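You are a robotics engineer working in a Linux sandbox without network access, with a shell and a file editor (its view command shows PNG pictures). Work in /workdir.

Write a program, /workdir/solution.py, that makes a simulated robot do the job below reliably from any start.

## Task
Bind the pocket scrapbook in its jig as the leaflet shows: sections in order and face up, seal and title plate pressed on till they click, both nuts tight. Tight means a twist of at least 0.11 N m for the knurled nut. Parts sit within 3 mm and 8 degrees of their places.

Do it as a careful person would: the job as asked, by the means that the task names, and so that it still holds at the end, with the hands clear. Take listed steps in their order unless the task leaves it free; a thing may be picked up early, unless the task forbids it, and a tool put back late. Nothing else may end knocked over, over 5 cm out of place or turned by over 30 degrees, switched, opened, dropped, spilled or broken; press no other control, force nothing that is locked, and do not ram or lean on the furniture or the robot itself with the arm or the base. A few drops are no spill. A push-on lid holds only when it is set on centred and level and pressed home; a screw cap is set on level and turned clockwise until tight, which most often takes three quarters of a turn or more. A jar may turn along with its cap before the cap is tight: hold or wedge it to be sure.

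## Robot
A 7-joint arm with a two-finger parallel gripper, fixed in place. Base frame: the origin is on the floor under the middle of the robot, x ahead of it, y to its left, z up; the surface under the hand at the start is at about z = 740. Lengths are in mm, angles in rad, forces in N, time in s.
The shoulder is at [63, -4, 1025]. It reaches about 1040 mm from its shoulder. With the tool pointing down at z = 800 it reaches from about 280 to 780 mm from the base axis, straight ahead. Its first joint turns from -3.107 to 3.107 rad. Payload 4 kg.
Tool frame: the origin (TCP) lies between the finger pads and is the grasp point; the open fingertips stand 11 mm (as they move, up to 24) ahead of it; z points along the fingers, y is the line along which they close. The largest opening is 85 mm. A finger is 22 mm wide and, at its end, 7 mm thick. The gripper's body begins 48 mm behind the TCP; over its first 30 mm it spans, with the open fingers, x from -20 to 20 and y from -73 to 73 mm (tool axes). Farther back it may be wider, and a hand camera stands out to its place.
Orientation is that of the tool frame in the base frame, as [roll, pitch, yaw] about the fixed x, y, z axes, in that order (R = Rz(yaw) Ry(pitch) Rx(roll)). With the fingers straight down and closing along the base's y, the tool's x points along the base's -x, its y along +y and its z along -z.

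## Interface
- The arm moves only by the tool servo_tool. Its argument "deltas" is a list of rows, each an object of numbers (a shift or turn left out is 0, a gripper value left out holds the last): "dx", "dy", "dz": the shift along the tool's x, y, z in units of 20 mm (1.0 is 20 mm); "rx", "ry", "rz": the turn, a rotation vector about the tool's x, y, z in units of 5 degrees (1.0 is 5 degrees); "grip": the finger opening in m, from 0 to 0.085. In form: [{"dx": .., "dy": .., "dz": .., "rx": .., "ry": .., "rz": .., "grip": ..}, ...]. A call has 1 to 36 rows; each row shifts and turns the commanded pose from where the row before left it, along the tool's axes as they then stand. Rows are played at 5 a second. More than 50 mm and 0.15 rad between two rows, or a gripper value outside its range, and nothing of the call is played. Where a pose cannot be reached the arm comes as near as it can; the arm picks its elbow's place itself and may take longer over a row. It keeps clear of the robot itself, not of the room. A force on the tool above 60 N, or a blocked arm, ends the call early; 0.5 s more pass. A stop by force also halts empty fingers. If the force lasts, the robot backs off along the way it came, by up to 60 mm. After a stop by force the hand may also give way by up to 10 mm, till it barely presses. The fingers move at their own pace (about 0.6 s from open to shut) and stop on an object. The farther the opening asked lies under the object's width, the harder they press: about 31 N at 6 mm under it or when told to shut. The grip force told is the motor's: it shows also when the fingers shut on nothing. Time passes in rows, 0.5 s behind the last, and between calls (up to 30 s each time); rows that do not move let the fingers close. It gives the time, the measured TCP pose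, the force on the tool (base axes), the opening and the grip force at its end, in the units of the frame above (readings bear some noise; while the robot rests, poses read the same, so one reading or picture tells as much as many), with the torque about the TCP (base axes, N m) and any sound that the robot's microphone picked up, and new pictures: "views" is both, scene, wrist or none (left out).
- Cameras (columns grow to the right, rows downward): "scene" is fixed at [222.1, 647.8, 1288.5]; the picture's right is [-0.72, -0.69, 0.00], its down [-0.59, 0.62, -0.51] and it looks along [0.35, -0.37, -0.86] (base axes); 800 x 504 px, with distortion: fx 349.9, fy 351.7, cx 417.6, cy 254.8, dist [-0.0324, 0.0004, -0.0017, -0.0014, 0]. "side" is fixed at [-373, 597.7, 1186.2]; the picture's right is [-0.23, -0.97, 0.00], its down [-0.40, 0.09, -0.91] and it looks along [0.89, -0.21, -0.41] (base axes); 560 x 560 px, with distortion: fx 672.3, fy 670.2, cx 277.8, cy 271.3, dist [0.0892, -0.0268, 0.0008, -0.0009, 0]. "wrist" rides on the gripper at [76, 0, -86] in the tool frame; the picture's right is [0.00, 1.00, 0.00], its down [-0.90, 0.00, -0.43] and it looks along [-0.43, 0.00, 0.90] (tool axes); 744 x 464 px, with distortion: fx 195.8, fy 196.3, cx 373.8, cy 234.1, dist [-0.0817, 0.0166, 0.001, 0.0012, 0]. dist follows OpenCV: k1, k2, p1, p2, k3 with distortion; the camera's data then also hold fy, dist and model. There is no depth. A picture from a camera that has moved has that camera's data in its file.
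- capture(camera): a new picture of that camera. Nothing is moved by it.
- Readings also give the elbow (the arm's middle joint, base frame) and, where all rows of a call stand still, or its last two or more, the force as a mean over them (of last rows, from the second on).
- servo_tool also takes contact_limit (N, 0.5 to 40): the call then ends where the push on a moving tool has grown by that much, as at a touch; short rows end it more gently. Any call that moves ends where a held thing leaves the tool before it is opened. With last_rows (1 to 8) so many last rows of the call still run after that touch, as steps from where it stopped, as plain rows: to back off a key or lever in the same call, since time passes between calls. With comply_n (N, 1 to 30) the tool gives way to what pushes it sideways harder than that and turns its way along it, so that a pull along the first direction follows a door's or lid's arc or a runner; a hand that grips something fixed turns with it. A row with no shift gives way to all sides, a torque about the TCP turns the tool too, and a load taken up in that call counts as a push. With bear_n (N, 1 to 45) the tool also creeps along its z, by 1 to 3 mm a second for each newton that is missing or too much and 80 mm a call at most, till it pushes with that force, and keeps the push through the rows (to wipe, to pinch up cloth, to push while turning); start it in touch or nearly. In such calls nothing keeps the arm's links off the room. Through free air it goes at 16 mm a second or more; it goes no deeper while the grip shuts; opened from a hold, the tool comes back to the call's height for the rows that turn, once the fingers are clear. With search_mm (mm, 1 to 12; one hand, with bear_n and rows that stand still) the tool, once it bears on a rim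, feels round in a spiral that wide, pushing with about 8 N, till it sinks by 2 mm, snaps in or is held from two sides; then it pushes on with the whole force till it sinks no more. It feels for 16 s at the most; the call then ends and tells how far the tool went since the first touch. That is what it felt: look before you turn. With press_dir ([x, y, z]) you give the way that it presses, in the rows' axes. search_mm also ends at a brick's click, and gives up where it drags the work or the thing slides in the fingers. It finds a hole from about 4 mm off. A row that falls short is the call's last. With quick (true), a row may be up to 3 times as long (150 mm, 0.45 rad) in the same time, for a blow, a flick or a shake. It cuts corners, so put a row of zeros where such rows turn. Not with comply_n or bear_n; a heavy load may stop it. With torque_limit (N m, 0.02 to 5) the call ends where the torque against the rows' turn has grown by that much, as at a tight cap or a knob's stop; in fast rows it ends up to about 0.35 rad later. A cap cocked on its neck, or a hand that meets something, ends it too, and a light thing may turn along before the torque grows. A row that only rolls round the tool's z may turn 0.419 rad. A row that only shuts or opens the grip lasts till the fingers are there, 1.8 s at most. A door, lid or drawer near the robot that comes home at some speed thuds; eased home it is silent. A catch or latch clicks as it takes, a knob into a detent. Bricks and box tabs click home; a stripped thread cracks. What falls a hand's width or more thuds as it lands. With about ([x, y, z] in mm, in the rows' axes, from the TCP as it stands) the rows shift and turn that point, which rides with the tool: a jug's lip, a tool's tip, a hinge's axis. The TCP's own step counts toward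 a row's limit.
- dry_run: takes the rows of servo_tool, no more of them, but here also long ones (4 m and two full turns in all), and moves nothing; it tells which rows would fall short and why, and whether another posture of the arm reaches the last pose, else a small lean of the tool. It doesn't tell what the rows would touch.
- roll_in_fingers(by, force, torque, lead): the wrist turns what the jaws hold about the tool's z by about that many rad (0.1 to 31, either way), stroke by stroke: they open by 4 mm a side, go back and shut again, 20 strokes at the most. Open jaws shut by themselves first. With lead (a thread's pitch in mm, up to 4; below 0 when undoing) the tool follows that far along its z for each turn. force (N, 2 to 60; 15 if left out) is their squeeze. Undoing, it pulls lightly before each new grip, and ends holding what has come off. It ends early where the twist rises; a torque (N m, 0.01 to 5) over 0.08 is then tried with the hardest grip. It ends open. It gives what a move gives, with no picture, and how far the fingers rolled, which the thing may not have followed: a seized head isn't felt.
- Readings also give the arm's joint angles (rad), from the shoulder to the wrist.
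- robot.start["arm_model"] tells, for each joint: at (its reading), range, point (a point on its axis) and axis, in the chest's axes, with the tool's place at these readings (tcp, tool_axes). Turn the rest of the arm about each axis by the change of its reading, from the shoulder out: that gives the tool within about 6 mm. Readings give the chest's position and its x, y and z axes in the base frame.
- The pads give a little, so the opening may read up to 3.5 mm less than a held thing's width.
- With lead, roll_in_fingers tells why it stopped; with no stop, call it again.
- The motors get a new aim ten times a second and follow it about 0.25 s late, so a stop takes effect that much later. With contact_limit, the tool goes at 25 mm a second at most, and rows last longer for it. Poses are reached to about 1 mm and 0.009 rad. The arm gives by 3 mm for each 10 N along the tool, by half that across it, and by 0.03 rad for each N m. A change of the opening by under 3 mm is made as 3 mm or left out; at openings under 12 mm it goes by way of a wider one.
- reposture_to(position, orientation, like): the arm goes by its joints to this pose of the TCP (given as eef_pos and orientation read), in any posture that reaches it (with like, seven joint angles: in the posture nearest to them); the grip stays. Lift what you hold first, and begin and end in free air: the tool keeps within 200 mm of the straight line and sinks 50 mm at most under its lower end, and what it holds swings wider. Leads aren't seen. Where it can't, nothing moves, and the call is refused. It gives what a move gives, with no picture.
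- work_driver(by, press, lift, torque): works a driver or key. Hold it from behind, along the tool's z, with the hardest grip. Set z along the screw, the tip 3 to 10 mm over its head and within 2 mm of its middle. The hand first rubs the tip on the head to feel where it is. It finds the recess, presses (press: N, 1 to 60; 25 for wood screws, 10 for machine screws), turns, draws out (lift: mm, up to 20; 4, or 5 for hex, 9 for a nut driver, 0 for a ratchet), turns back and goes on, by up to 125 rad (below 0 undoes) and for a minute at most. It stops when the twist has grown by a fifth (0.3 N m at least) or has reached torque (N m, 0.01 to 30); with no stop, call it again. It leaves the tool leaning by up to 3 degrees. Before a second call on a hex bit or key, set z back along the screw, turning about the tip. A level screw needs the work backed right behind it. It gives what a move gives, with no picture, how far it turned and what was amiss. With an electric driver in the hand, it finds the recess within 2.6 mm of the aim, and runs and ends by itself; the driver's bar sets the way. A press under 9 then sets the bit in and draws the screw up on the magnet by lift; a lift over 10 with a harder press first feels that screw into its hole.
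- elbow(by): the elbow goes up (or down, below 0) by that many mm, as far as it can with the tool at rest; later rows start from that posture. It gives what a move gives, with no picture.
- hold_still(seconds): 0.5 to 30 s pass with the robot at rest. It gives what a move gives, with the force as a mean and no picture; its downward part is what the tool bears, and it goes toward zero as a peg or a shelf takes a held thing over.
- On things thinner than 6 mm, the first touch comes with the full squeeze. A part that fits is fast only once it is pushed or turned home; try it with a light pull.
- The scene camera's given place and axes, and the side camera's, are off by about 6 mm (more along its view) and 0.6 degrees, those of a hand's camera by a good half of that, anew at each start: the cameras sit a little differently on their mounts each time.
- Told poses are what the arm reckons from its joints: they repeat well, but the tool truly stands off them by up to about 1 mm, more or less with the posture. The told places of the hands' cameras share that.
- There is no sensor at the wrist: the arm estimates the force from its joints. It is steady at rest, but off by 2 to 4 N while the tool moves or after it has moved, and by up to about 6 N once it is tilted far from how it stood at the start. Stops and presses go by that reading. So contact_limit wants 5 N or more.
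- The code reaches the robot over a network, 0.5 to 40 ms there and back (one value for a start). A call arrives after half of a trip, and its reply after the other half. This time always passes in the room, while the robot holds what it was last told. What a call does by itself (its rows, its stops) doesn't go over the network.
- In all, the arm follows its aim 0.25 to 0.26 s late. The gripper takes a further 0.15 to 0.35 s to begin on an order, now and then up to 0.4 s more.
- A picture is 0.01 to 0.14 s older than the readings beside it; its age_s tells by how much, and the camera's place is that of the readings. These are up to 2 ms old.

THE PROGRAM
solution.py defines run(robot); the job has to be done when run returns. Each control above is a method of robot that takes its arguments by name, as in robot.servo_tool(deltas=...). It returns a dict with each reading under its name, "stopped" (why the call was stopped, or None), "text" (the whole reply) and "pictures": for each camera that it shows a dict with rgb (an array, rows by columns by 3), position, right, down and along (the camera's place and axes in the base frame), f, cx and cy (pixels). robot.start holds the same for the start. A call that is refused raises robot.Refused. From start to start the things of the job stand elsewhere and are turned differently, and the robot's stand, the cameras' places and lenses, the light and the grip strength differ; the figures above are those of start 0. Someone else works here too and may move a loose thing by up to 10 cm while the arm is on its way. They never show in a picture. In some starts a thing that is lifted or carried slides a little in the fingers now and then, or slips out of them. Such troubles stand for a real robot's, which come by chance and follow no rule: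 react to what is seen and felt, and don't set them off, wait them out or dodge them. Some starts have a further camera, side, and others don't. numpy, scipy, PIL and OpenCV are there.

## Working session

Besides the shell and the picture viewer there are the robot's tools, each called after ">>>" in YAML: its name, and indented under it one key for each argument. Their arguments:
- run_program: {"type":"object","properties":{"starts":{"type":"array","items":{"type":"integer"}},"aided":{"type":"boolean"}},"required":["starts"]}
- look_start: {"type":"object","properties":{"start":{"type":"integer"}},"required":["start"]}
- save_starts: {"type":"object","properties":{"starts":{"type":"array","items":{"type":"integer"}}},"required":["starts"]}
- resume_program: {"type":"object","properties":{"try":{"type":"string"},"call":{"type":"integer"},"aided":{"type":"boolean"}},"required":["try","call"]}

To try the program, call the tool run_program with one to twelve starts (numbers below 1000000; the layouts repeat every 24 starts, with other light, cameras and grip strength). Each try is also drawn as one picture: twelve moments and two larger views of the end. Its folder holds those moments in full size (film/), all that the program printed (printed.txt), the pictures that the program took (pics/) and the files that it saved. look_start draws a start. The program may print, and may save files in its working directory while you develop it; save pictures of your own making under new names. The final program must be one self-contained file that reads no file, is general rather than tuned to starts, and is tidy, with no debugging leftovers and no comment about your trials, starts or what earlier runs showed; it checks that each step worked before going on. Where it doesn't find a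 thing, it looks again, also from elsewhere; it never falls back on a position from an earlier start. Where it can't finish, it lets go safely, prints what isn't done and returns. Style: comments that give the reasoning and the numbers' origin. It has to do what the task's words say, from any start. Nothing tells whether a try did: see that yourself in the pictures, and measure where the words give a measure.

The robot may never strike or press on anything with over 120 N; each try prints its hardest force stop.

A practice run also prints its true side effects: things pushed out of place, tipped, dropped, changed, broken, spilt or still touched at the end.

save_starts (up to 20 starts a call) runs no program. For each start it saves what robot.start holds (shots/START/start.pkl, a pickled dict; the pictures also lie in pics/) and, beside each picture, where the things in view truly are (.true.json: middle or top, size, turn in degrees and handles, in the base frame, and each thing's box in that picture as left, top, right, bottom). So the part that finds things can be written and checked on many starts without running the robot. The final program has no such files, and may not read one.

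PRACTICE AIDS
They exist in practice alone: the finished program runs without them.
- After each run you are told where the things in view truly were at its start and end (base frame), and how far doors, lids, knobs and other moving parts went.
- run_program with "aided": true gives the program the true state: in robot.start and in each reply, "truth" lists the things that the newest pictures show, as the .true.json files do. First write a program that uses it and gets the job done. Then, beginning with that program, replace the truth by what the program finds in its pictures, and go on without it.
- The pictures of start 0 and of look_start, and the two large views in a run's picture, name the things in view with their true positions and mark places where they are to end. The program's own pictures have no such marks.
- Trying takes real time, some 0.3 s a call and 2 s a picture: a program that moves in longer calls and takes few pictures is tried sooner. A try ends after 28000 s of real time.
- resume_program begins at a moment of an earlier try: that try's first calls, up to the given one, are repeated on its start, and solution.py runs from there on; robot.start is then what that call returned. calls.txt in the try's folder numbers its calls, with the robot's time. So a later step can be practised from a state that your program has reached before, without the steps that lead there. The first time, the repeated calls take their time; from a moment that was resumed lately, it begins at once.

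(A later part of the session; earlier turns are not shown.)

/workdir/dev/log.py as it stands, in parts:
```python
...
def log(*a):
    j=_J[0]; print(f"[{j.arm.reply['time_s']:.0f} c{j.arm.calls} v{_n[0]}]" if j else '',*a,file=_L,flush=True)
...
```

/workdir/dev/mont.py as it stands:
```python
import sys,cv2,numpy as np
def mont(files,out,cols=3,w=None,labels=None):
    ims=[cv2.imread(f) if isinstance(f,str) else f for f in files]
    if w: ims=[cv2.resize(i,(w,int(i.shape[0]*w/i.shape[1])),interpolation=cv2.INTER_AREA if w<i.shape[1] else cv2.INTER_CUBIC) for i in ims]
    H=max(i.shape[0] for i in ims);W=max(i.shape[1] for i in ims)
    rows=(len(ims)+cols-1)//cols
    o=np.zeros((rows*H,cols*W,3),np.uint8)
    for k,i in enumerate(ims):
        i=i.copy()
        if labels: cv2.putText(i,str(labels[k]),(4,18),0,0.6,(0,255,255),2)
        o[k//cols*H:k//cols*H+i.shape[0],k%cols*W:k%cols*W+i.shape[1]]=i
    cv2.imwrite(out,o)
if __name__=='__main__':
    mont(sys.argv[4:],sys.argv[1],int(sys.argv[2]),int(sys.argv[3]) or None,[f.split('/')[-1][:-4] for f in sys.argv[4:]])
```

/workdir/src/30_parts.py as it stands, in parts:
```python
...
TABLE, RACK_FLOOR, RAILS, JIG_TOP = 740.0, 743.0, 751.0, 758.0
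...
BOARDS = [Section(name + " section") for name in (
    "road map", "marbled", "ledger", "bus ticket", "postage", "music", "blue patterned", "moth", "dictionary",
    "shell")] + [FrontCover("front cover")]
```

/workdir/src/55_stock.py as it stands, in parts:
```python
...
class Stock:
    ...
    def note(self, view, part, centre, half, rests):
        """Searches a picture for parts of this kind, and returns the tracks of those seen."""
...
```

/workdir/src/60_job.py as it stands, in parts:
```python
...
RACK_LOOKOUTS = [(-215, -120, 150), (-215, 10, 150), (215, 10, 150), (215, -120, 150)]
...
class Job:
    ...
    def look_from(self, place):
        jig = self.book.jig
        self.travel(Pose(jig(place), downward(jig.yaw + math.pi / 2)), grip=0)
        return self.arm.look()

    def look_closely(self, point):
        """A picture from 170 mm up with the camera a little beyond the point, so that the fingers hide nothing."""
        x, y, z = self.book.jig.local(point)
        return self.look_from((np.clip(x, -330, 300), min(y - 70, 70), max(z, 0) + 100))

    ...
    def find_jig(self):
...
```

```bash
cd /workdir; cat dev/log.py dev/lib.py dev/build.sh; ls dev runs
```

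```text
# ---- dev logging
import json,os,sys,time,traceback
np.set_printoptions(precision=2,suppress=True,linewidth=200)
_n=[0]; _J=[None]; _L=open('log.txt','w')
def log(*a):
    j=_J[0]; print(f"[{j.arm.reply['time_s']:.0f} c{j.arm.calls} v{_n[0]}]" if j else '',*a,file=_L,flush=True)
def save(view,tag,arm=None):
    f=f'v{_n[0]:03d}_{tag}'; _n[0]+=1
    cv2.imwrite(f+'.png',view.rgb[...,::-1].astype(np.uint8),[cv2.IMWRITE_PNG_COMPRESSION,1])
    R=view.told.R
    d=dict(position=view.told.p.tolist(),right=R[:,0].tolist(),down=R[:,1].tolist(),along=R[:,2].tolist(),f=view.focal[0],fy=view.focal[1],cx=view.middle[0],cy=view.middle[1],dist=view.dist.tolist(),opening=view.opening)
    d.update(eef=view.tool.p.tolist(),ori=Rotation.from_matrix(view.tool.R).as_euler('xyz').tolist(),mount=list(map(float,arm.mount)))
    json.dump(d,open(f+'.json','w')); view.name=f; return view
def P(p,ref=None):
    if ref is None and _J[0].book: ref=_J[0].book.jig
    q=ref.inverse()@p if ref else p
    return f"({q.p[0]:.1f},{q.p[1]:.1f},{p.p[2]:.1f} y{math.degrees(q.yaw):.1f} t{math.degrees(q.tilt):.1f})"
def hook(cls,name,after=None,before=None):
    old=getattr(cls,name) if cls else globals()[name]
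    def new(*a,**k):
        if before: before(*a,**k)
        r=old(*a,**k)
        if after: after(r,*a,**k)
        return r
    if cls: setattr(cls,name,new)
    else: globals()[name]=new
Arm.calls=-1
def _read(r,self,reply):
    self.calls+=1
    if self.stopped and 'as much as was asked' not in self.stopped: log('STOP',self.stopped[:110],P(self.pose),reply['force'],self.opening)
    if 'heard' in reply.get('text',''): log('HEARD',[l for l in reply['text'].splitlines() if 'heard' in l],reply['force'])
hook(Arm,'read',_read)
def _look(r,self):
    self.calls+=1; f=sys._getframe(2); f=f.f_back if f.f_code.co_name=='look_from' else f
    save(r,f.f_code.co_name,self)
hook(Arm,'look',_look)
def _init(r,self,robot): _J[0]=self
hook(Job,'__init__',_init)
hook(Job,'calibrate',lambda r,self,*a:log('cal',r,self.book.jig.p,round(math.degrees(self.book.jig.yaw),2),self.arm.mount*[1,1,1,57.3,57.3,57.3]))
hook(Job,'attempt',before=lambda self,step,*a:log('==',step.__name__,*[getattr(x,'name',x) for x in a],f'cpu {time.process_time():.0f}'))
def _ci(r,self,part,failed):
    t,g=r; log(' grasp',part.name,P(t.pose),'side',round(math.degrees(g.side)),'cost',g.cost,'lean',np.degrees(stance(g.tool)[1][:2]).round(),'roll',round(math.degrees(stance(g.over(t.pose))[0])),'doubt',round(t.doubt(part),1))
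hook(Job,'close_in',_ci)
_D=open('data.jsonl','w')
def rec(kind,view,part,pose,**k):
    print(json.dumps(dict(kind=kind,view=view.name,part=part.name,p=pose.p.tolist(),R=pose.R.tolist(),table=_J[0].stock.table.tolist(),**k)),file=_D,flush=True)
def _me(r,self,part,views,guess):
    log('  measure q',round(r.quality,2),P(r.pose),'from',P(guess))
    for v in views: rec('measure',v,part,r.pose,q=r.quality)
hook(Job,'measure',_me)
def _note(r,self,view,part,centre,half,rests):
    for t in r: rec('note',view,part,t.pose,q=t.quality)
    if part not in BOARDS: log('  note',part.name,[(P(t.pose),round(t.quality,2)) for t in r])
hook(Stock,'note',_note)
def _sb(r,self):
    for b in BOARDS:
        t=self.stock.likeliest(b)
        log('  ',b.name,*((P(t.pose),'q',round(t.quality,2),'doubt',round(t.doubt(b),1),'next',round(min(t.doubt(o) for o in BOARDS if o is not b),1),'rival',round(min(o.doubt(b) for o in self.stock.boards if o is not t),1)) if t else ('NONE',)))
    log('   tracks',len(self.stock.boards),'bare',len(self.stock.bare))
hook(Job,'survey_boards',_sb)
def _ch(r,self):
    d=self.grasp.tool@self.held; log('  hold',d.p,np.degrees(turn_vector(d.R)),'sup',round(r.support,2),'op',self.arm.opening); rec('held',r.edges[0].view,self.grasp.part,r.pose,q=r.quality)
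hook(Job,'check_hold',_ch)
_J0=[None]
def _sa(self,pose):
    if _J0[0] is None: _J0[0]=self.jig
    log('  book',P(pose,_J0[0]))
hook(Book,'stand_at',before=_sa)
def _feel(r,self,goal,**k):
    if r or sys._getframe(2).f_code.co_name not in('take','recover'): log('  feel',sys._getframe(2).f_code.co_name,r,'above goal',round(self.pose.p[2]-goal.p[2],1),'side',(self.pose.p-goal.p)[:2],'F',self.reply['force'])
hook(Arm,'feel',_feel)
hook(Arm,'bear',lambda r,self,force:log('  bear',force,round(self.pose.p[2],1),self.reply['force'],self.clicked))
hook(Arm,'roll',lambda r,self,**k:log('  roll',P(self.pose),[l for l in self.reply['text'].splitlines() if any(w in l for w in('rolled','stroke','stopped'))],[k for k in self.reply if 'roll' in k]))
hook(Job,'set_aside',lambda r,self:log(' set aside at',P(self.track.pose)))
hook(Job,'rake',lambda r,self,part,track:log(' raked to',P(track.pose)))
hook(Job,'refind_book',lambda r,*a:log(' REFIND BOOK'))
hook(Job,'push_down',lambda r,*a:log(' PUSH DOWN'))
hook(Stock,'forget',lambda r,self,part,track:sys._getframe(2).f_code.co_name!='take' and log('  FORGET',part.name,P(track.pose)))
_oi=Setback.__init__
def _si(self,m): log('SETBACK',m); _oi(self,m)
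Setback.__init__=_si
_run=run
def run(robot):
    try: _run(robot)
    except Exception: log(traceback.format_exc()); raise
    log('END',f'cpu {time.process_time():.0f}')
import glob,json,sys,os,time
sys.path.insert(0,'/workdir/dev')
from mont import mont
for _f in sorted(glob.glob('/workdir/src/*.py')): exec(compile(open(_f).read(),_f,'exec'),globals())
np.set_printoptions(precision=2,suppress=True,linewidth=170)
def lv(f,mount=np.zeros(6)):
    d=json.load(open(f+'.json')); d['rgb']=cv2.imread(f+'.png')[...,::-1]
    tool=Pose(d['eef'],Rotation.from_euler('xyz',d['ori']).as_matrix()) if 'eef' in d else None
    v=View(d,np.array(d['mount']) if mount is None else mount,tool,d.get('opening',0)); v.d=d; return v
def sv(s,k,mount=np.zeros(6)): return lv(f'/workdir/sv/{s}/v{k:02d}',mount)
def tr(s): return {k.replace(' section',''):v for k,v in json.load(open(f'/workdir/sv/{s}/truth.json')).items()}
def tpose(t,z=None): return Pose.level(t['centre'][:2]+[t['foot_top_z'][1] if z is None else z],math.radians(t['yaw']))
def draw(view,shape,pose,S=3,pad=15,size=None,edges=True):
    o=shape(pose.local(view.camera.p)); uv=view.project(pose(o.points)); f=uv.reshape(-1,2)
    H,W=view.rgb.shape[:2]
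    lo=np.clip(f.min(0)-pad,0,[W-20,H-20]).astype(int); hi=np.clip(f.max(0)+pad,lo+20,[W,H]).astype(int)
    if size: S=min(size[0]/(hi-lo)[0],size[1]/(hi-lo)[1])
    im=cv2.resize(view.rgb[lo[1]:hi[1],lo[0]:hi[0],::-1].clip(0,255).astype(np.uint8),None,fx=S,fy=S,interpolation=cv2.INTER_CUBIC)
    if not edges: return im
    e=Edges(view,o,pose,1.5); err=np.full(len(uv),9.); err[e.found]=e.errors(pose)
    for p,er,vis in zip(uv,err,e.visible):
        for q in p[1::3]: cv2.circle(im,tuple((((q-lo+.5)*S-.5)*16).round().astype(int)),14,(255,128,0) if not vis else (0,255,0) if abs(er)<.7 else (0,0,255),-1,cv2.LINE_AA,4)
    return im
#!/bin/bash
# build.sh [extra files]: concatenates src/*.py (+extras) into solution.py
cd /workdir; cat src/*.py "$@" > solution.py; python -m py_compile solution.py && wc -l solution.py
dev:
boards.pkl
build.sh
cam.py
det.pkl
det2_back.pkl
det2_board.pkl
det2_nut.pkl
det2_plate.pkl
det2_seal.pkl
det2_strip.pkl
det_back.pkl
det_board.pkl
det_nut.pkl
det_plate.pkl
det_seal.pkl
det_strip.pkl
e1.py
e2.py
e3.py
e4.py
e5.py
e6.py
e7.py
e8.py
e9.py
ex.py
feat.npz
feat.py
lib.py
log.py
mont.py
mosaic.py
mounts.json
nuts.json
t1.py
t10.py
t11.py
t12.py
t13.py
t14.py
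t15.py
t16.py
t17.py
t18.py
t19.py
t2.py
t20.py
t21.py
t22.py
t23.py
t24.py
t25.py
t26.py
t3.py
t4.py
t5.py
t6.py
t7.py
t8.py
t9.py
truth.py
xdev.py
xlib.py

runs:
002_start1
004_start0
005_start0
006_start0
007_start0
008_start0
008_start1
008_start10
008_start11
008_start2
008_start3
008_start4
008_start5
008_start6
008_start7
008_start8
008_start9
009_start12
009_start13
009_start14
009_start15
009_start16
009_start17
009_start18
009_start19
009_start20
009_start21
009_start22
009_start23
010_start0
011_start0
012_start0
013_start0
014_start0
015_start0
016_start0
017_start0
018_start0
019_start0
020_start0
021_start4
```

```bash
cd /workdir/runs/021_start4; ls | head -20; head -120 log.txt | cut -c1-220
```

```text
calls.txt
data.jsonl
film
film.png
log.txt
pics
printed.txt
solution.py
v000_find_jig.json
v000_find_jig.png
v001_find_jig.json
v001_find_jig.png
v002_calibrate.json
v002_calibrate.png
v003_calibrate.json
v003_calibrate.png
v004_calibrate.json
v004_calibrate.png
v005_calibrate.json
v005_calibrate.png
[0 c0 v0] == find_jig cpu 0
[32 c16 v8] cal True [ 469.76 -374.03  758.  ] -89.9 [-1.23  1.4   0.33  0.24  0.21 -0.06]
[32 c16 v8] == lay_back_cover cpu 6
[36 c18 v9]   note back cover [('(-133.7,-99.9,756.1 y-7.7 t0.6)', np.float64(0.83))]
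[47 c20 v10]   note back cover [('(-132.1,-101.0,755.7 y-7.7 t0.0)', np.float64(0.83)), ('(-127.4,-67.3,754.4 y172.2 t3.3)', np.float64(0.51))]
[49 c22 v11]   measure q 0.81 (-132.2,-101.0,754.8 y-7.8 t0.0) from (-132.1,-101.0,755.7 y-7.7 t0.0)
[49 c22 v11]  grasp back cover (-132.2,-101.0,754.8 y-7.8 t0.0) side 0 cost 0.0 lean [0. 0.] roll -62 doubt 3.5
[56 c27 v12]   hold [ 0.33 -0.26  0.65] [-0.7   0.22  0.24] sup 0.77 op 74.5
[58 c29 v13]   book (-0.1,0.0,758.1 y0.0 t0.0)
[61 c32 v14]   hold [ 0.56 -0.2   0.66] [-0.29  0.48  0.11] sup 0.8 op 74.5
[64 c34 v14]   feel lay_back_cover True above goal 4.8 side [ 0.82 -0.35] F [0.9, -0.1, 0.8]
[68 c39 v16]   book (-0.2,0.5,762.3 y0.2 t0.1)
[68 c39 v16] == new cpu 14
[112 c69 v31]    road map section (242.0,69.5,756.3 y-4.8 t0.3) q 0.98 doubt 1.7 next 5.8 rival 8.2
[112 c69 v31]    marbled section (-307.0,-75.7,755.1 y-6.9 t0.2) q 0.8 doubt 11.0 next 32.5 rival 30.2
[112 c69 v31]    ledger section (234.7,-70.1,755.9 y-1.0 t0.8) q 0.95 doubt 5.4 next 15.9 rival 15.2
[112 c69 v31]    bus ticket section (-113.1,38.1,756.2 y-8.9 t0.4) q 0.93 doubt 13.6 next 17.9 rival 14.6
[112 c69 v31]    postage section (330.2,64.9,755.8 y-4.7 t0.4) q 0.91 doubt 2.6 next 23.7 rival 19.9
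[112 c69 v31]    music section (-220.0,-88.1,756.4 y-7.0 t0.1) q 0.96 doubt 3.6 next 6.4 rival 6.4
[112 c69 v31]    blue patterned section (154.5,74.1,755.7 y-0.9 t1.0) q 0.96 doubt 3.9 next 20.2 rival 21.2
[112 c69 v31]    moth section (9.1,-2.3,751.5 y-0.7 t2.7) q 0.75 doubt 17.5 next 11.4 rival 9.9
[112 c69 v31]    dictionary section (322.4,-75.2,756.1 y-4.9 t0.4) q 0.88 doubt 3.7 next 6.4 rival 5.8
[112 c69 v31]    shell section (-200.4,50.1,755.7 y-7.0 t0.5) q 0.94 doubt 14.5 next 16.5 rival 10.8
[112 c69 v31]    front cover (146.5,-64.7,756.4 y-2.5 t2.3) q 0.8 doubt 5.9 next 25.0 rival 9.4
[112 c69 v31]    tracks 16 bare 57
[112 c69 v31] == thread road map section cpu 26
[120 c73 v33]   measure q 0.82 (242.5,69.2,756.2 y-4.8 t0.0) from (242.7,69.1,757.4 y-4.7 t0.8)
[120 c73 v33]  grasp road map section (242.5,69.2,756.2 y-4.8 t0.0) side 90 cost 20.0 lean [ 0. 20.] roll 48 doubt 1.6
[125 c78 v34]   hold [-0.72 -0.39 -2.27] [ 0.5  -0.5   0.15] sup 0.93 op 54.1
[133 c80 v34]   feel set_aside True above goal 5.5 side [-1.44  0.65] F [1.2, 0.4, 0.5]
[135 c82 v34]  set aside at (-397.0,24.3,744.4 y-0.0 t0.0)
[139 c86 v36]   measure q 0.89 (-397.9,22.8,745.0 y0.4 t0.0) from (-397.8,22.9,745.4 y0.4 t0.5)
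[139 c86 v36]  grasp road map section (-397.9,22.8,745.0 y0.4 t0.0) side 90 cost 0.0 lean [0. 0.] roll -3 doubt 1.6
[144 c91 v37]   hold [-0.77 -0.04 -0.59] [-0.2   0.22  0.14] sup 0.9 op 54.1
[146 c92 v37] STOP stopped in row 12: the held thing left the tool; the commanded pose is now the measured one (-116.3,-18.8,860.1 y90.4 t0.1) [2.4, 1.0, 1.2] 43.5
[146 c92 v37] SETBACK stopped in row 12: the held thing left the tool; the commanded pose is now the measured one
[150 c95 v38]   FORGET road map section (9.1,-2.3,751.5 y-0.7 t2.7)
[150 c95 v38]   FORGET road map section (368.7,-147.7,755.7 y-0.8 t1.3)
[150 c95 v38]  raked to (368.7,-147.7,755.7 y-0.8 t1.3)
[152 c97 v39]   FORGET road map section (-2.0,24.5,743.4 y0.1 t0.2)
[161 c103 v42]   measure q 0.81 (-158.3,-12.1,760.1 y-1.9 t4.6) from (-158.3,-12.1,759.9 y-1.8 t4.0)
[161 c103 v42]  grasp road map section (-158.3,-12.1,760.1 y-1.9 t4.6) side 90 cost 0.0 lean [0. 0.] roll 27 doubt 5.1
[166 c108 v43]   hold [-1.05 -0.79 -0.07] [-0.64  0.49  0.  ] sup 0.89 op 54.1
[167 c109 v43] STOP stopped in row 7: the held thing left the tool; the commanded pose is now the measured one (-21.9,-35.1,859.6 y89.1 t1.7) [1.8, -0.6, 0.4] 44.4
[167 c109 v43] SETBACK stopped in row 7: the held thing left the tool; the commanded pose is now the measured one
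[182 c118 v47]   measure q 0.79 (323.0,-75.4,755.2 y-4.7 t1.8) from (322.9,-75.7,754.0 y-5.0 t1.4)
[182 c118 v47]  grasp road map section (323.0,-75.4,755.2 y-4.7 t1.8) side 90 cost 22.25 lean [ 0. 20.] roll 61 doubt 8.1
[187 c123 v48]   hold [-0.73  0.61  1.09] [ 0.78 -0.02 -0.03] sup 0.72 op 54.1
[196 c125 v48]   feel set_aside True above goal 8.3 side [-1.07  0.91] F [2.5, -0.9, 2.1]
[198 c127 v48]  set aside at (-397.0,24.3,744.4 y-0.0 t0.0)
[201 c131 v50]   measure q 0.82 (-398.2,22.5,744.4 y0.4 t0.0) from (-398.3,22.7,743.9 y0.5 t0.3)
[201 c131 v50]  grasp road map section (-398.2,22.5,744.4 y0.4 t0.0) side 90 cost 0.0 lean [0. 0.] roll -3 doubt 8.0
[206 c136 v51]   hold [-0.76 -0.36 -0.08] [ 0.11  0.14 -0.07] sup 0.79 op 54.1
[210 c138 v52]   book (-0.1,0.3,758.4 y0.2 t0.1)
[213 c141 v53]   hold [-0.68 -0.94 -0.3 ] [0.14 0.01 0.14] sup 0.89 op 54.1
[220 c147 v53]   feel thread False above goal -0.1 side [-0.28  0.02] F [1.6, 1.3, 1.1]
[223 c148 v53]   feel thread True above goal 2.2 side [-0.48  0.52] F [1.0, 0.0, 2.0]
[226 c153 v55] == thread marbled section cpu 39
[231 c157 v57]   measure q 0.69 (-307.1,-75.6,755.6 y-6.9 t0.0) from (-307.3,-75.4,754.9 y-6.7 t2.0)
[231 c157 v57]  grasp marbled section (-307.1,-75.6,755.6 y-6.9 t0.0) side 90 cost 0.0 lean [0. 0.] roll 5 doubt 12.1
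[236 c162 v58]   hold [-0.86 -1.02 -0.49] [-0.59 -0.17  0.26] sup 0.77 op 54.1
[239 c164 v59]   book (-0.3,0.7,758.2 y-0.2 t0.0)
[241 c167 v60]   hold [-0.16  0.71 -0.2 ] [ 1.2   0.08 -0.31] sup 0.75 op 54.1
[244 c169 v60]   feel thread False above goal -0.8 side [ 0.13 -0.55] F [0.9, 0.2, 1.3]
[247 c170 v60]   feel thread True above goal 4.8 side [ 0.23 -0.65] F [2.1, 1.5, 0.3]
[250 c175 v62] == thread ledger section cpu 40
[255 c179 v64]   measure q 0.84 (235.6,-69.2,755.9 y-0.5 t0.0) from (235.5,-69.2,756.1 y-0.5 t0.4)
[255 c179 v64]  grasp ledger section (235.6,-69.2,755.9 y-0.5 t0.0) side 90 cost 0.0 lean [0. 0.] roll 60 doubt 5.6
[260 c184 v65]   hold [-1.1  -0.31 -0.13] [0.44 0.56 0.33] sup 0.88 op 54.1
[262 c186 v66]   book (-0.2,0.2,758.1 y0.0 t0.0)
[265 c189 v67]   hold [-0.94 -0.46 -0.74] [-0.01  0.32  0.58] sup 0.9 op 54.1
[269 c192 v67]   feel thread True above goal 5.6 side [ 0.24 -0.38] F [0.3, -0.2, 1.3]
[271 c195 v68]   book (-0.2,0.1,758.1 y0.1 t0.0)
[273 c198 v69]   hold [-0.95 -0.39 -0.72] [0.   0.23 0.43] sup 0.9 op 54.1
[276 c200 v69]   feel thread False above goal -0.1 side [ 0.39 -0.43] F [1.3, 0.2, 0.8]
[279 c201 v69]   feel thread False above goal 2.1 side [ 0.59 -0.83] F [-0.2, 1.8, 3.5]
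[282 c206 v71] == thread bus ticket section cpu 42
[286 c210 v73]   measure q 0.73 (-113.3,38.3,755.6 y-9.3 t0.0) from (-113.4,38.4,755.6 y-9.3 t1.2)
[286 c210 v73]  grasp bus ticket section (-113.3,38.3,755.6 y-9.3 t0.0) side 90 cost 0.0 lean [0. 0.] roll 21 doubt 15.6
[298 c221 v76]   measure q 0.75 (-122.1,39.7,755.5 y-8.9 t0.0) from (-122.1,39.7,755.7 y-8.8 t0.7)
[298 c221 v76]  grasp bus ticket section (-122.1,39.7,755.5 y-8.9 t0.0) side 90 cost 2.25 lean [0. 0.] roll 20 doubt 19.5
[303 c226 v77]   hold [-0.38 -0.55  0.07] [0.73 0.07 0.46] sup 0.84 op 54.1
[306 c228 v78]   book (0.4,0.5,758.3 y-0.2 t0.0)
[308 c231 v79]   hold [-0.44 -0.11 -0.54] [-1.55  0.18  0.37] sup 0.64 op 54.1
[312 c234 v79]   feel thread False above goal 0.2 side [-0.27  0.17] F [1.3, 0.3, 0.1]
[314 c235 v79]   feel thread False above goal 1.6 side [ 0.03 -0.73] F [0.8, 0.6, 3.8]
[318 c240 v81] == thread postage section cpu 44
[323 c244 v83]   measure q 0.89 (329.2,66.2,755.6 y-4.5 t0.0) from (329.1,66.5,754.6 y-4.4 t1.7)
[323 c244 v83]  grasp postage section (329.2,66.2,755.6 y-4.5 t0.0) side 90 cost 52.0 lean [-3. 40.] roll 50 doubt 2.8
[328 c249 v84]   hold [-1.    1.01 -0.15] [-0.68  0.03 -0.24] sup 0.94 op 54.4
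[333 c251 v84]   feel set_aside True above goal 5.6 side [ 0.47 -0.7 ] F [1.8, -1.1, 0.5]
[335 c253 v84]  set aside at (234.8,-69.0,755.4 y-0.5 t0.0)
[339 c257 v86]   measure q 0.86 (235.1,-67.5,755.9 y-2.5 t0.0) from (235.1,-67.6,756.2 y-2.5 t0.8)
[339 c257 v86]  grasp postage section (235.1,-67.5,755.9 y-2.5 t0.0) side 90 cost 0.0 lean [0. 0.] roll 58 doubt 2.9
[344 c262 v87]   hold [-0.5  -0.02  0.43] [ 0.55 -0.02  0.12] sup 0.87 op 54.1
[347 c264 v88]   book (0.5,0.1,758.3 y-0.3 t0.0)
[349 c267 v89]   hold [-0.3   0.77  1.57] [ 1.14 -0.21 -0.16] sup 0.76 op 54.1
[355 c272 v89]   feel thread False above goal -0.0 side [-0.03  0.03] F [1.7, -1.0, 0.1]
[358 c273 v89]   feel thread True above goal 4.5 side [-0.03  0.23] F [0.8, 1.5, 2.2]
[361 c278 v91] == thread music section cpu 46
[365 c282 v93]   measure q 0.83 (-220.6,-89.8,755.7 y-5.8 t0.1) from (-220.5,-89.8,755.5 y-5.7 t0.4)
[365 c282 v93]  grasp music section (-220.6,-89.8,755.7 y-5.8 t0.1) side 90 cost 0.0 lean [0. 0.] roll 20 doubt 3.7
[370 c287 v94]   hold [-0.73 -0.19 -0.16] [ 0.17 -0.14 -0.04] sup 0.77 op 54.1
[373 c289 v95]   book (0.1,-0.4,758.6 y0.0 t0.0)
[375 c292 v96]   hold [-0.42  0.36  1.1 ] [ 1.17 -0.21 -0.37] sup 0.75 op 54.1
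[381 c297 v96]   feel thread False above goal 0.2 side [0.26 0.16] F [1.3, 0.2, 1.3]
[383 c298 v96]   feel thread True above goal 4.2 side [ 0.36 -0.34] F [2.7, 0.0, 1.4]
[387 c303 v98] == thread blue patterned section cpu 47
[391 c307 v100]   measure q 0.84 (154.1,75.6,755.8 y-0.7 t0.0) from (154.0,75.6,755.9 y-0.7 t0.8)
[391 c307 v100]  grasp blue patterned section (154.1,75.6,755.8 y-0.7 t0.0) side 90 cost 2.25 lean [0. 0.] roll 48 doubt 4.4
[396 c312 v101]   hold [-0.62  0.46 -0.3 ] [ 0.28 -0.   -0.16] sup 0.89 op 54.1
[398 c314 v102]   book (-0.1,0.1,758.2 y0.2 t0.1)
[400 c317 v103]   hold [-0.88  0.61 -0.63] [-0.23  0.08 -0.15] sup 0.86 op 54.1
[404 c320 v103]   feel thread False above goal 0.4 side [0.24 0.1 ] F [1.1, 0.0, 0.0]
[406 c321 v103]   feel thread False above goal 2.3 side [ 0.14 -0.6 ] F [-0.3, -0.5, 5.5]
[410 c326 v105] == thread moth section cpu 48
[418 c330 v107]   FORGET moth section (304.3,-2.1,749.9 y86.8 t1.0)
[430 c336 v110]   FORGET moth section (0.1,-48.9,747.6 y89.8 t1.2)
[464 c346 v115]   FORGET moth section (196.5,87.5,822.7 y-92.9 t0.6)
[466 c348 v116]   FORGET moth section (149.8,-8.2,823.7 y-93.7 t1.5)
```

```bash
cd /workdir/runs/021_start4; head -c 3000 calls.txt; echo; cat printed.txt | head -40
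```

```text
1 0.1 s capture
2 3.0 s servo_tool
3 12.3 s servo_tool
4 12.3 s capture
5 16.5 s servo_tool
6 16.5 s capture
7 19.5 s servo_tool
8 19.5 s capture
9 22.4 s servo_tool
10 22.4 s capture
11 25.4 s servo_tool
12 25.4 s capture
13 27.5 s servo_tool
14 27.6 s capture
15 32.5 s servo_tool
16 32.5 s capture
17 36.0 s servo_tool
18 36.0 s capture
19 47.0 s servo_tool
20 47.0 s capture
21 49.3 s servo_tool
22 49.3 s capture
23 50.5 s servo_tool
24 53.0 s servo_tool
25 54.8 s servo_tool
26 55.9 s servo_tool
27 55.9 s capture
28 57.9 s servo_tool
29 57.9 s capture
30 59.1 s servo_tool
31 60.8 s servo_tool
32 60.8 s capture
33 62.0 s servo_tool
34 63.9 s servo_tool
35 65.0 s servo_tool
36 66.1 s servo_tool
37 66.1 s capture
38 67.5 s servo_tool
39 67.5 s capture
40 71.2 s servo_tool
41 71.3 s capture
42 74.6 s servo_tool
43 74.6 s capture
44 79.8 s servo_tool
45 79.8 s capture
46 83.2 s servo_tool
47 83.2 s capture
48 87.1 s servo_tool
49 87.1 s capture
50 89.6 s servo_tool
51 89.6 s capture
52 92.2 s servo_tool
53 92.2 s capture
54 94.7 s servo_tool
55 94.7 s capture
56 97.3 s servo_tool
57 97.3 s capture
58 100.0 s servo_tool
59 100.0 s capture
60 102.7 s servo_tool
61 102.7 s capture
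62 105.1 s servo_tool
63 105.1 s capture
64 107.5 s servo_tool
65 107.5 s capture
66 110.0 s servo_tool
67 110.0 s capture
68 112.2 s servo_tool
69 112.2 s capture
70 118.3 s servo_tool
71 118.4 s capture
72 120.0 s servo_tool
73 120.0 s capture
74 121.3 s servo_tool
75 122.6 s servo_tool
76 123.7 s servo_tool
77 124.8 s servo_tool
78 124.8 s capture
79 130.8 s servo_tool
80 132.9 s servo_tool
81 134.1 s servo_tool
82 135.2 s servo_tool
83 137.2 s servo_tool
84 137.2 s capture
85 138.8 s servo_tool
86 138.8 s capture
87 140.2 s servo_tool
88 141.5 s servo_tool
89 142.6 s servo_tool
90 143.7 s servo_tool
91 143.7 s capture
92 146.5 s servo_tool
93 147.4 s servo_tool
94 149.7 s servo_tool
95 149.7 s capture
96 151.7 s servo_tool
97 151.7 s capture
98 153.7 s servo_tool
99 153.7 s capture
100 159.1 s servo_tool
101 159.1 s capture
102 160.7 s servo_tool
103 160.7 s capture
104 162.0 s servo_tool
105 163.3 s servo_tool
106 164.6 s servo_tool
107 165.7 s servo_tool
108 165.7 s capture
109 167.4 s servo_tool
110 168.3 s servo_tool
111 170.9 s servo_tool
112 170.9 s capture
113 176.5 s servo_tool
114 176.5 s capture
115 180.7 s servo_tool
116 180.7 s capture
117 182.5 s servo_tool
118 182.5 s capture
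119 183.8 s servo_tool
120 185.1 s servo_tool
121 186.2 s servo_tool
122 187.3 s servo_tool
123 187.3 s capture
124 193.7 s servo_tool
125 195.5 s servo_tool
126 196.6 s servo_tool
127 197.7 s servo_tool
128 199.8 s servo_tool
129 199.8 s capture
130 201.4 s servo_tool
131 201.4 s capture
132 202.7 s servo_tool
133 204.0 s servo_tool
134 205.2 s servo_tool
135 206.2 s servo_tool
136 206.2 s capture
137 210.4 s servo_tool
138 210.4 s capture
139 211.7 s servo_tool
140 212.6 s servo_tool
141 212.6 s capture
142 213.7 s servo_tool
143 214.8 s servo_tool
144 215.9 s servo_tool
145 217.1 s se
setback: stopped in row 12: the held thing left the tool; the commanded pose is now the measured one
setback: stopped in row 7: the held thing left the tool; the commanded pose is now the measured one
setback: found no way to take the moth section
setback: stopped in row 2: the force on the tool passed its limit at 85 N (the readings are from after the stop); the commanded pose is now the measured one
setback: stopped in row 5: the force on the tool passed its limit at 60 N (the readings are from after the stop); the commanded pose is now the measured one
setback: stopped in row 2: the force on the tool passed its limit at 80 N (the readings are from after the stop); the commanded pose is now the measured one
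setback: stopped in row 2: the force on the tool passed its limit at 84 N (the readings are from after the stop); the commanded pose is now the measured one
setback: stopped in row 2: the force on the tool passed its limit at 84 N (the readings are from after the stop); the commanded pose is now the measured one
setback: stopped in row 2: the force on the tool passed its limit at 85 N (the readings are from after the stop); the commanded pose is now the measured one
setback: stopped in row 2: the force on the tool passed its limit at 83 N (the readings are from after the stop); the commanded pose is now the measured one
setback: stopped in row 2: the force on the tool passed its limit at 69 N (the readings are from after the stop); the commanded pose is now the measured one
Not done: dictionary section, shell section, front cover, title plate, seal, brass strip, first nut, second nut
```

```bash
cd /workdir; cat dev/mont.py; cat > dev/t27.py <<'E'
from lib import *
fs=sorted(glob.glob('/workdir/runs/021_start4/v0*.png'))
ims=[cv2.imread(f) for f in fs if int(os.path.basename(f)[1:4]) in (16,17,18,19,28,29)]
im=np.vstack([np.hstack(ims[i:i+2]) for i in (0,2,4)])
cv2.imwrite('/workdir/view/a.png',im)
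E
cd dev; python t27.py; ls ../runs/021_start4 | grep png | sed -n 15,35p | tr '\n' ' '
```

```text
import sys,cv2,numpy as np
def mont(files,out,cols=3,w=None,labels=None):
    ims=[cv2.imread(f) if isinstance(f,str) else f for f in files]
    if w: ims=[cv2.resize(i,(w,int(i.shape[0]*w/i.shape[1])),interpolation=cv2.INTER_AREA if w<i.shape[1] else cv2.INTER_CUBIC) for i in ims]
    H=max(i.shape[0] for i in ims);W=max(i.shape[1] for i in ims)
    rows=(len(ims)+cols-1)//cols
    o=np.zeros((rows*H,cols*W,3),np.uint8)
    for k,i in enumerate(ims):
        i=i.copy()
        if labels: cv2.putText(i,str(labels[k]),(4,18),0,0.6,(0,255,255),2)
        o[k//cols*H:k//cols*H+i.shape[0],k%cols*W:k%cols*W+i.shape[1]]=i
    cv2.imwrite(out,o)
if __name__=='__main__':
    mont(sys.argv[4:],sys.argv[1],int(sys.argv[2]),int(sys.argv[3]) or None,[f.split('/')[-1][:-4] for f in sys.argv[4:]])
v013_check_hold.png v014_view_book.png v015_view_book.png v016_survey_boards.png v017_survey_boards.png v018_survey_boards.png v019_survey_boards.png v020_look_closely.png v021_look_closely.png v022_look_closely.png v023_look_closely.png v024_look_closely.png v025_look_closely.png v026_look_closely.png v027_look_closely.png v028_look_closely.png v029_look_closely.png v030_look_closely.png v031_close_in.png v032_close_in.png v033_check_hold.png 
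```

View /workdir/view/a.png

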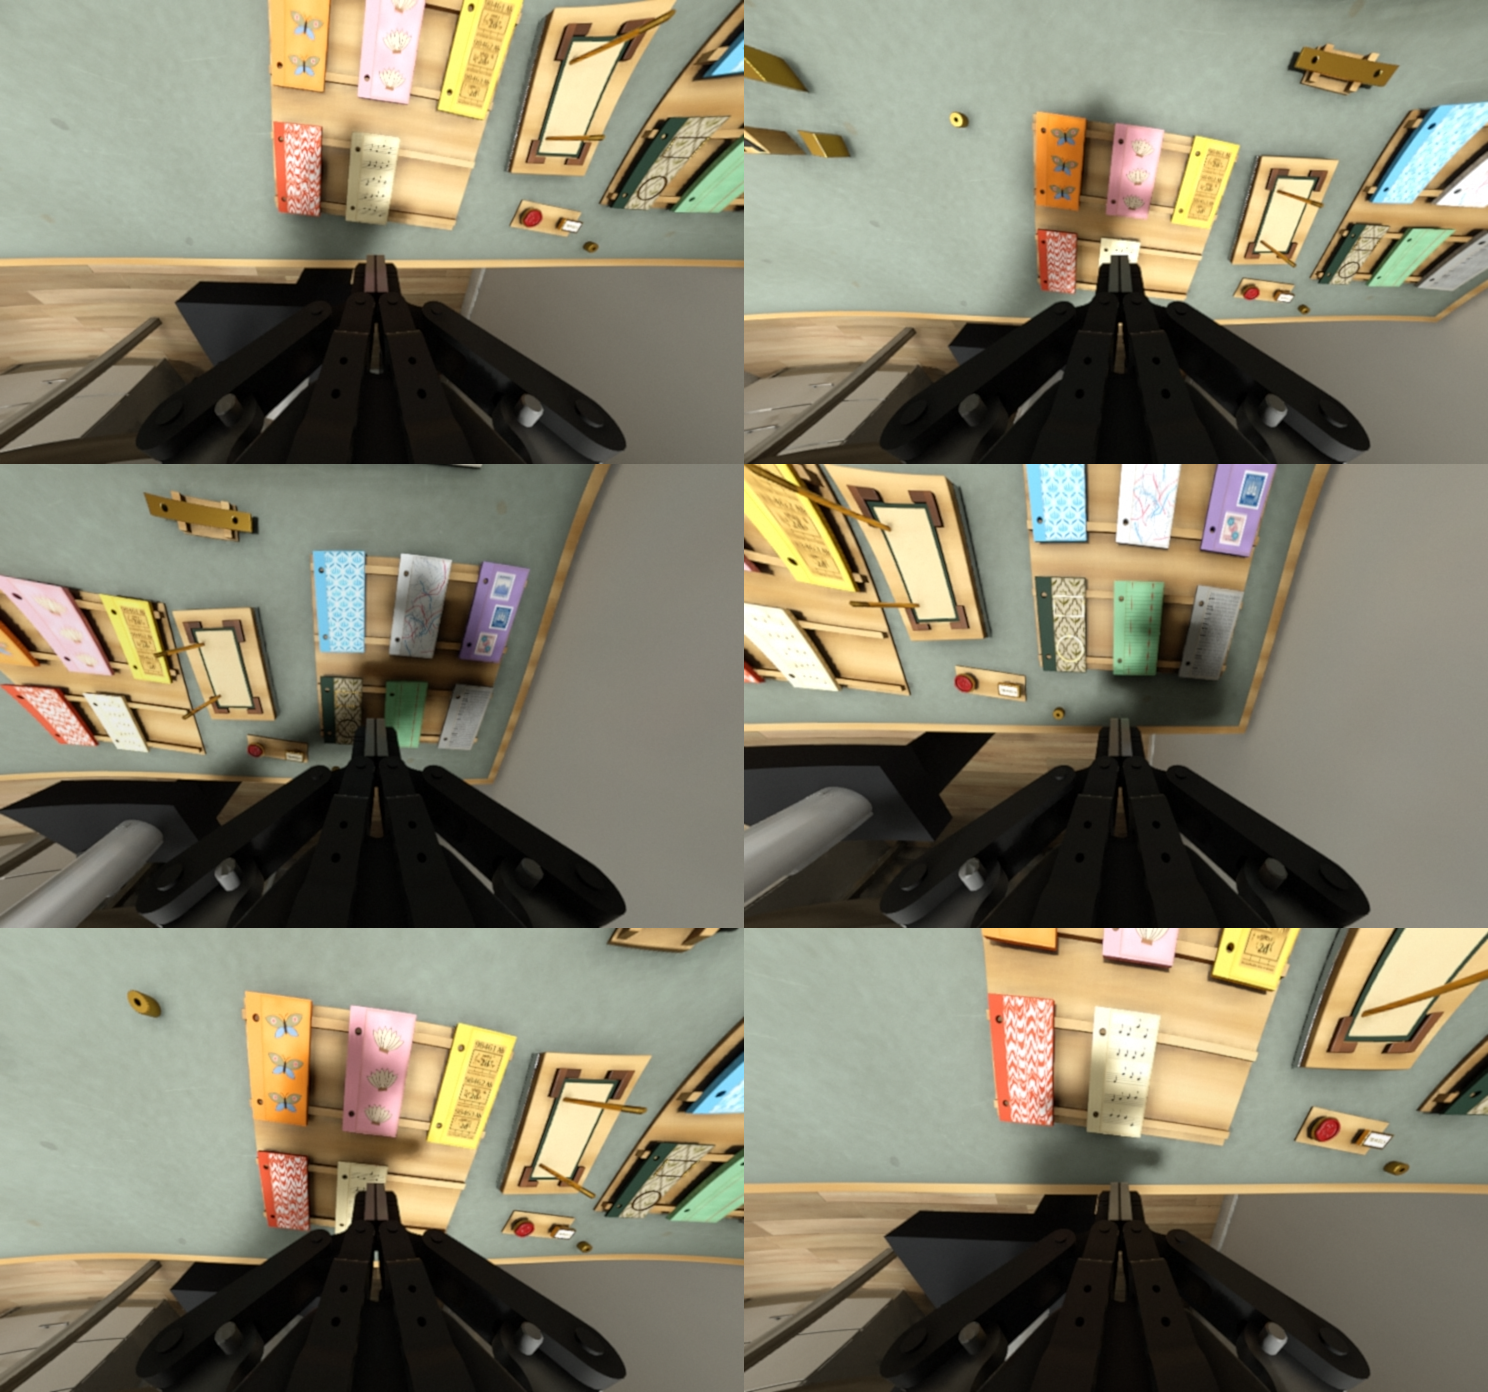

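```bash
cd /workdir; cat > dev/g1.py <<'E'

def run(robot):
    job=Job(robot); job.find_jig()
    for place in RACK_LOOKOUTS:
        view=job.look_from(place); job.stock.note(view, BOARDS[0], view.camera.p, 260, [RAILS])
    for x in (320,235,150,-125,-215,-305):
        for y in ((60,-75) if x in (320,150,-215) else (-75,60)):
            p=job.book.jig((x,y,0)); job.stock.note(job.look_closely(p), BOARDS[0], p, 130, [RAILS])
    for place in [(0,-130,150),(0,50,150)]: job.look_from(place)
    log('END')
E
dev/build.sh dev/log.py dev/g1.py
```

```text
1687 solution.py
```

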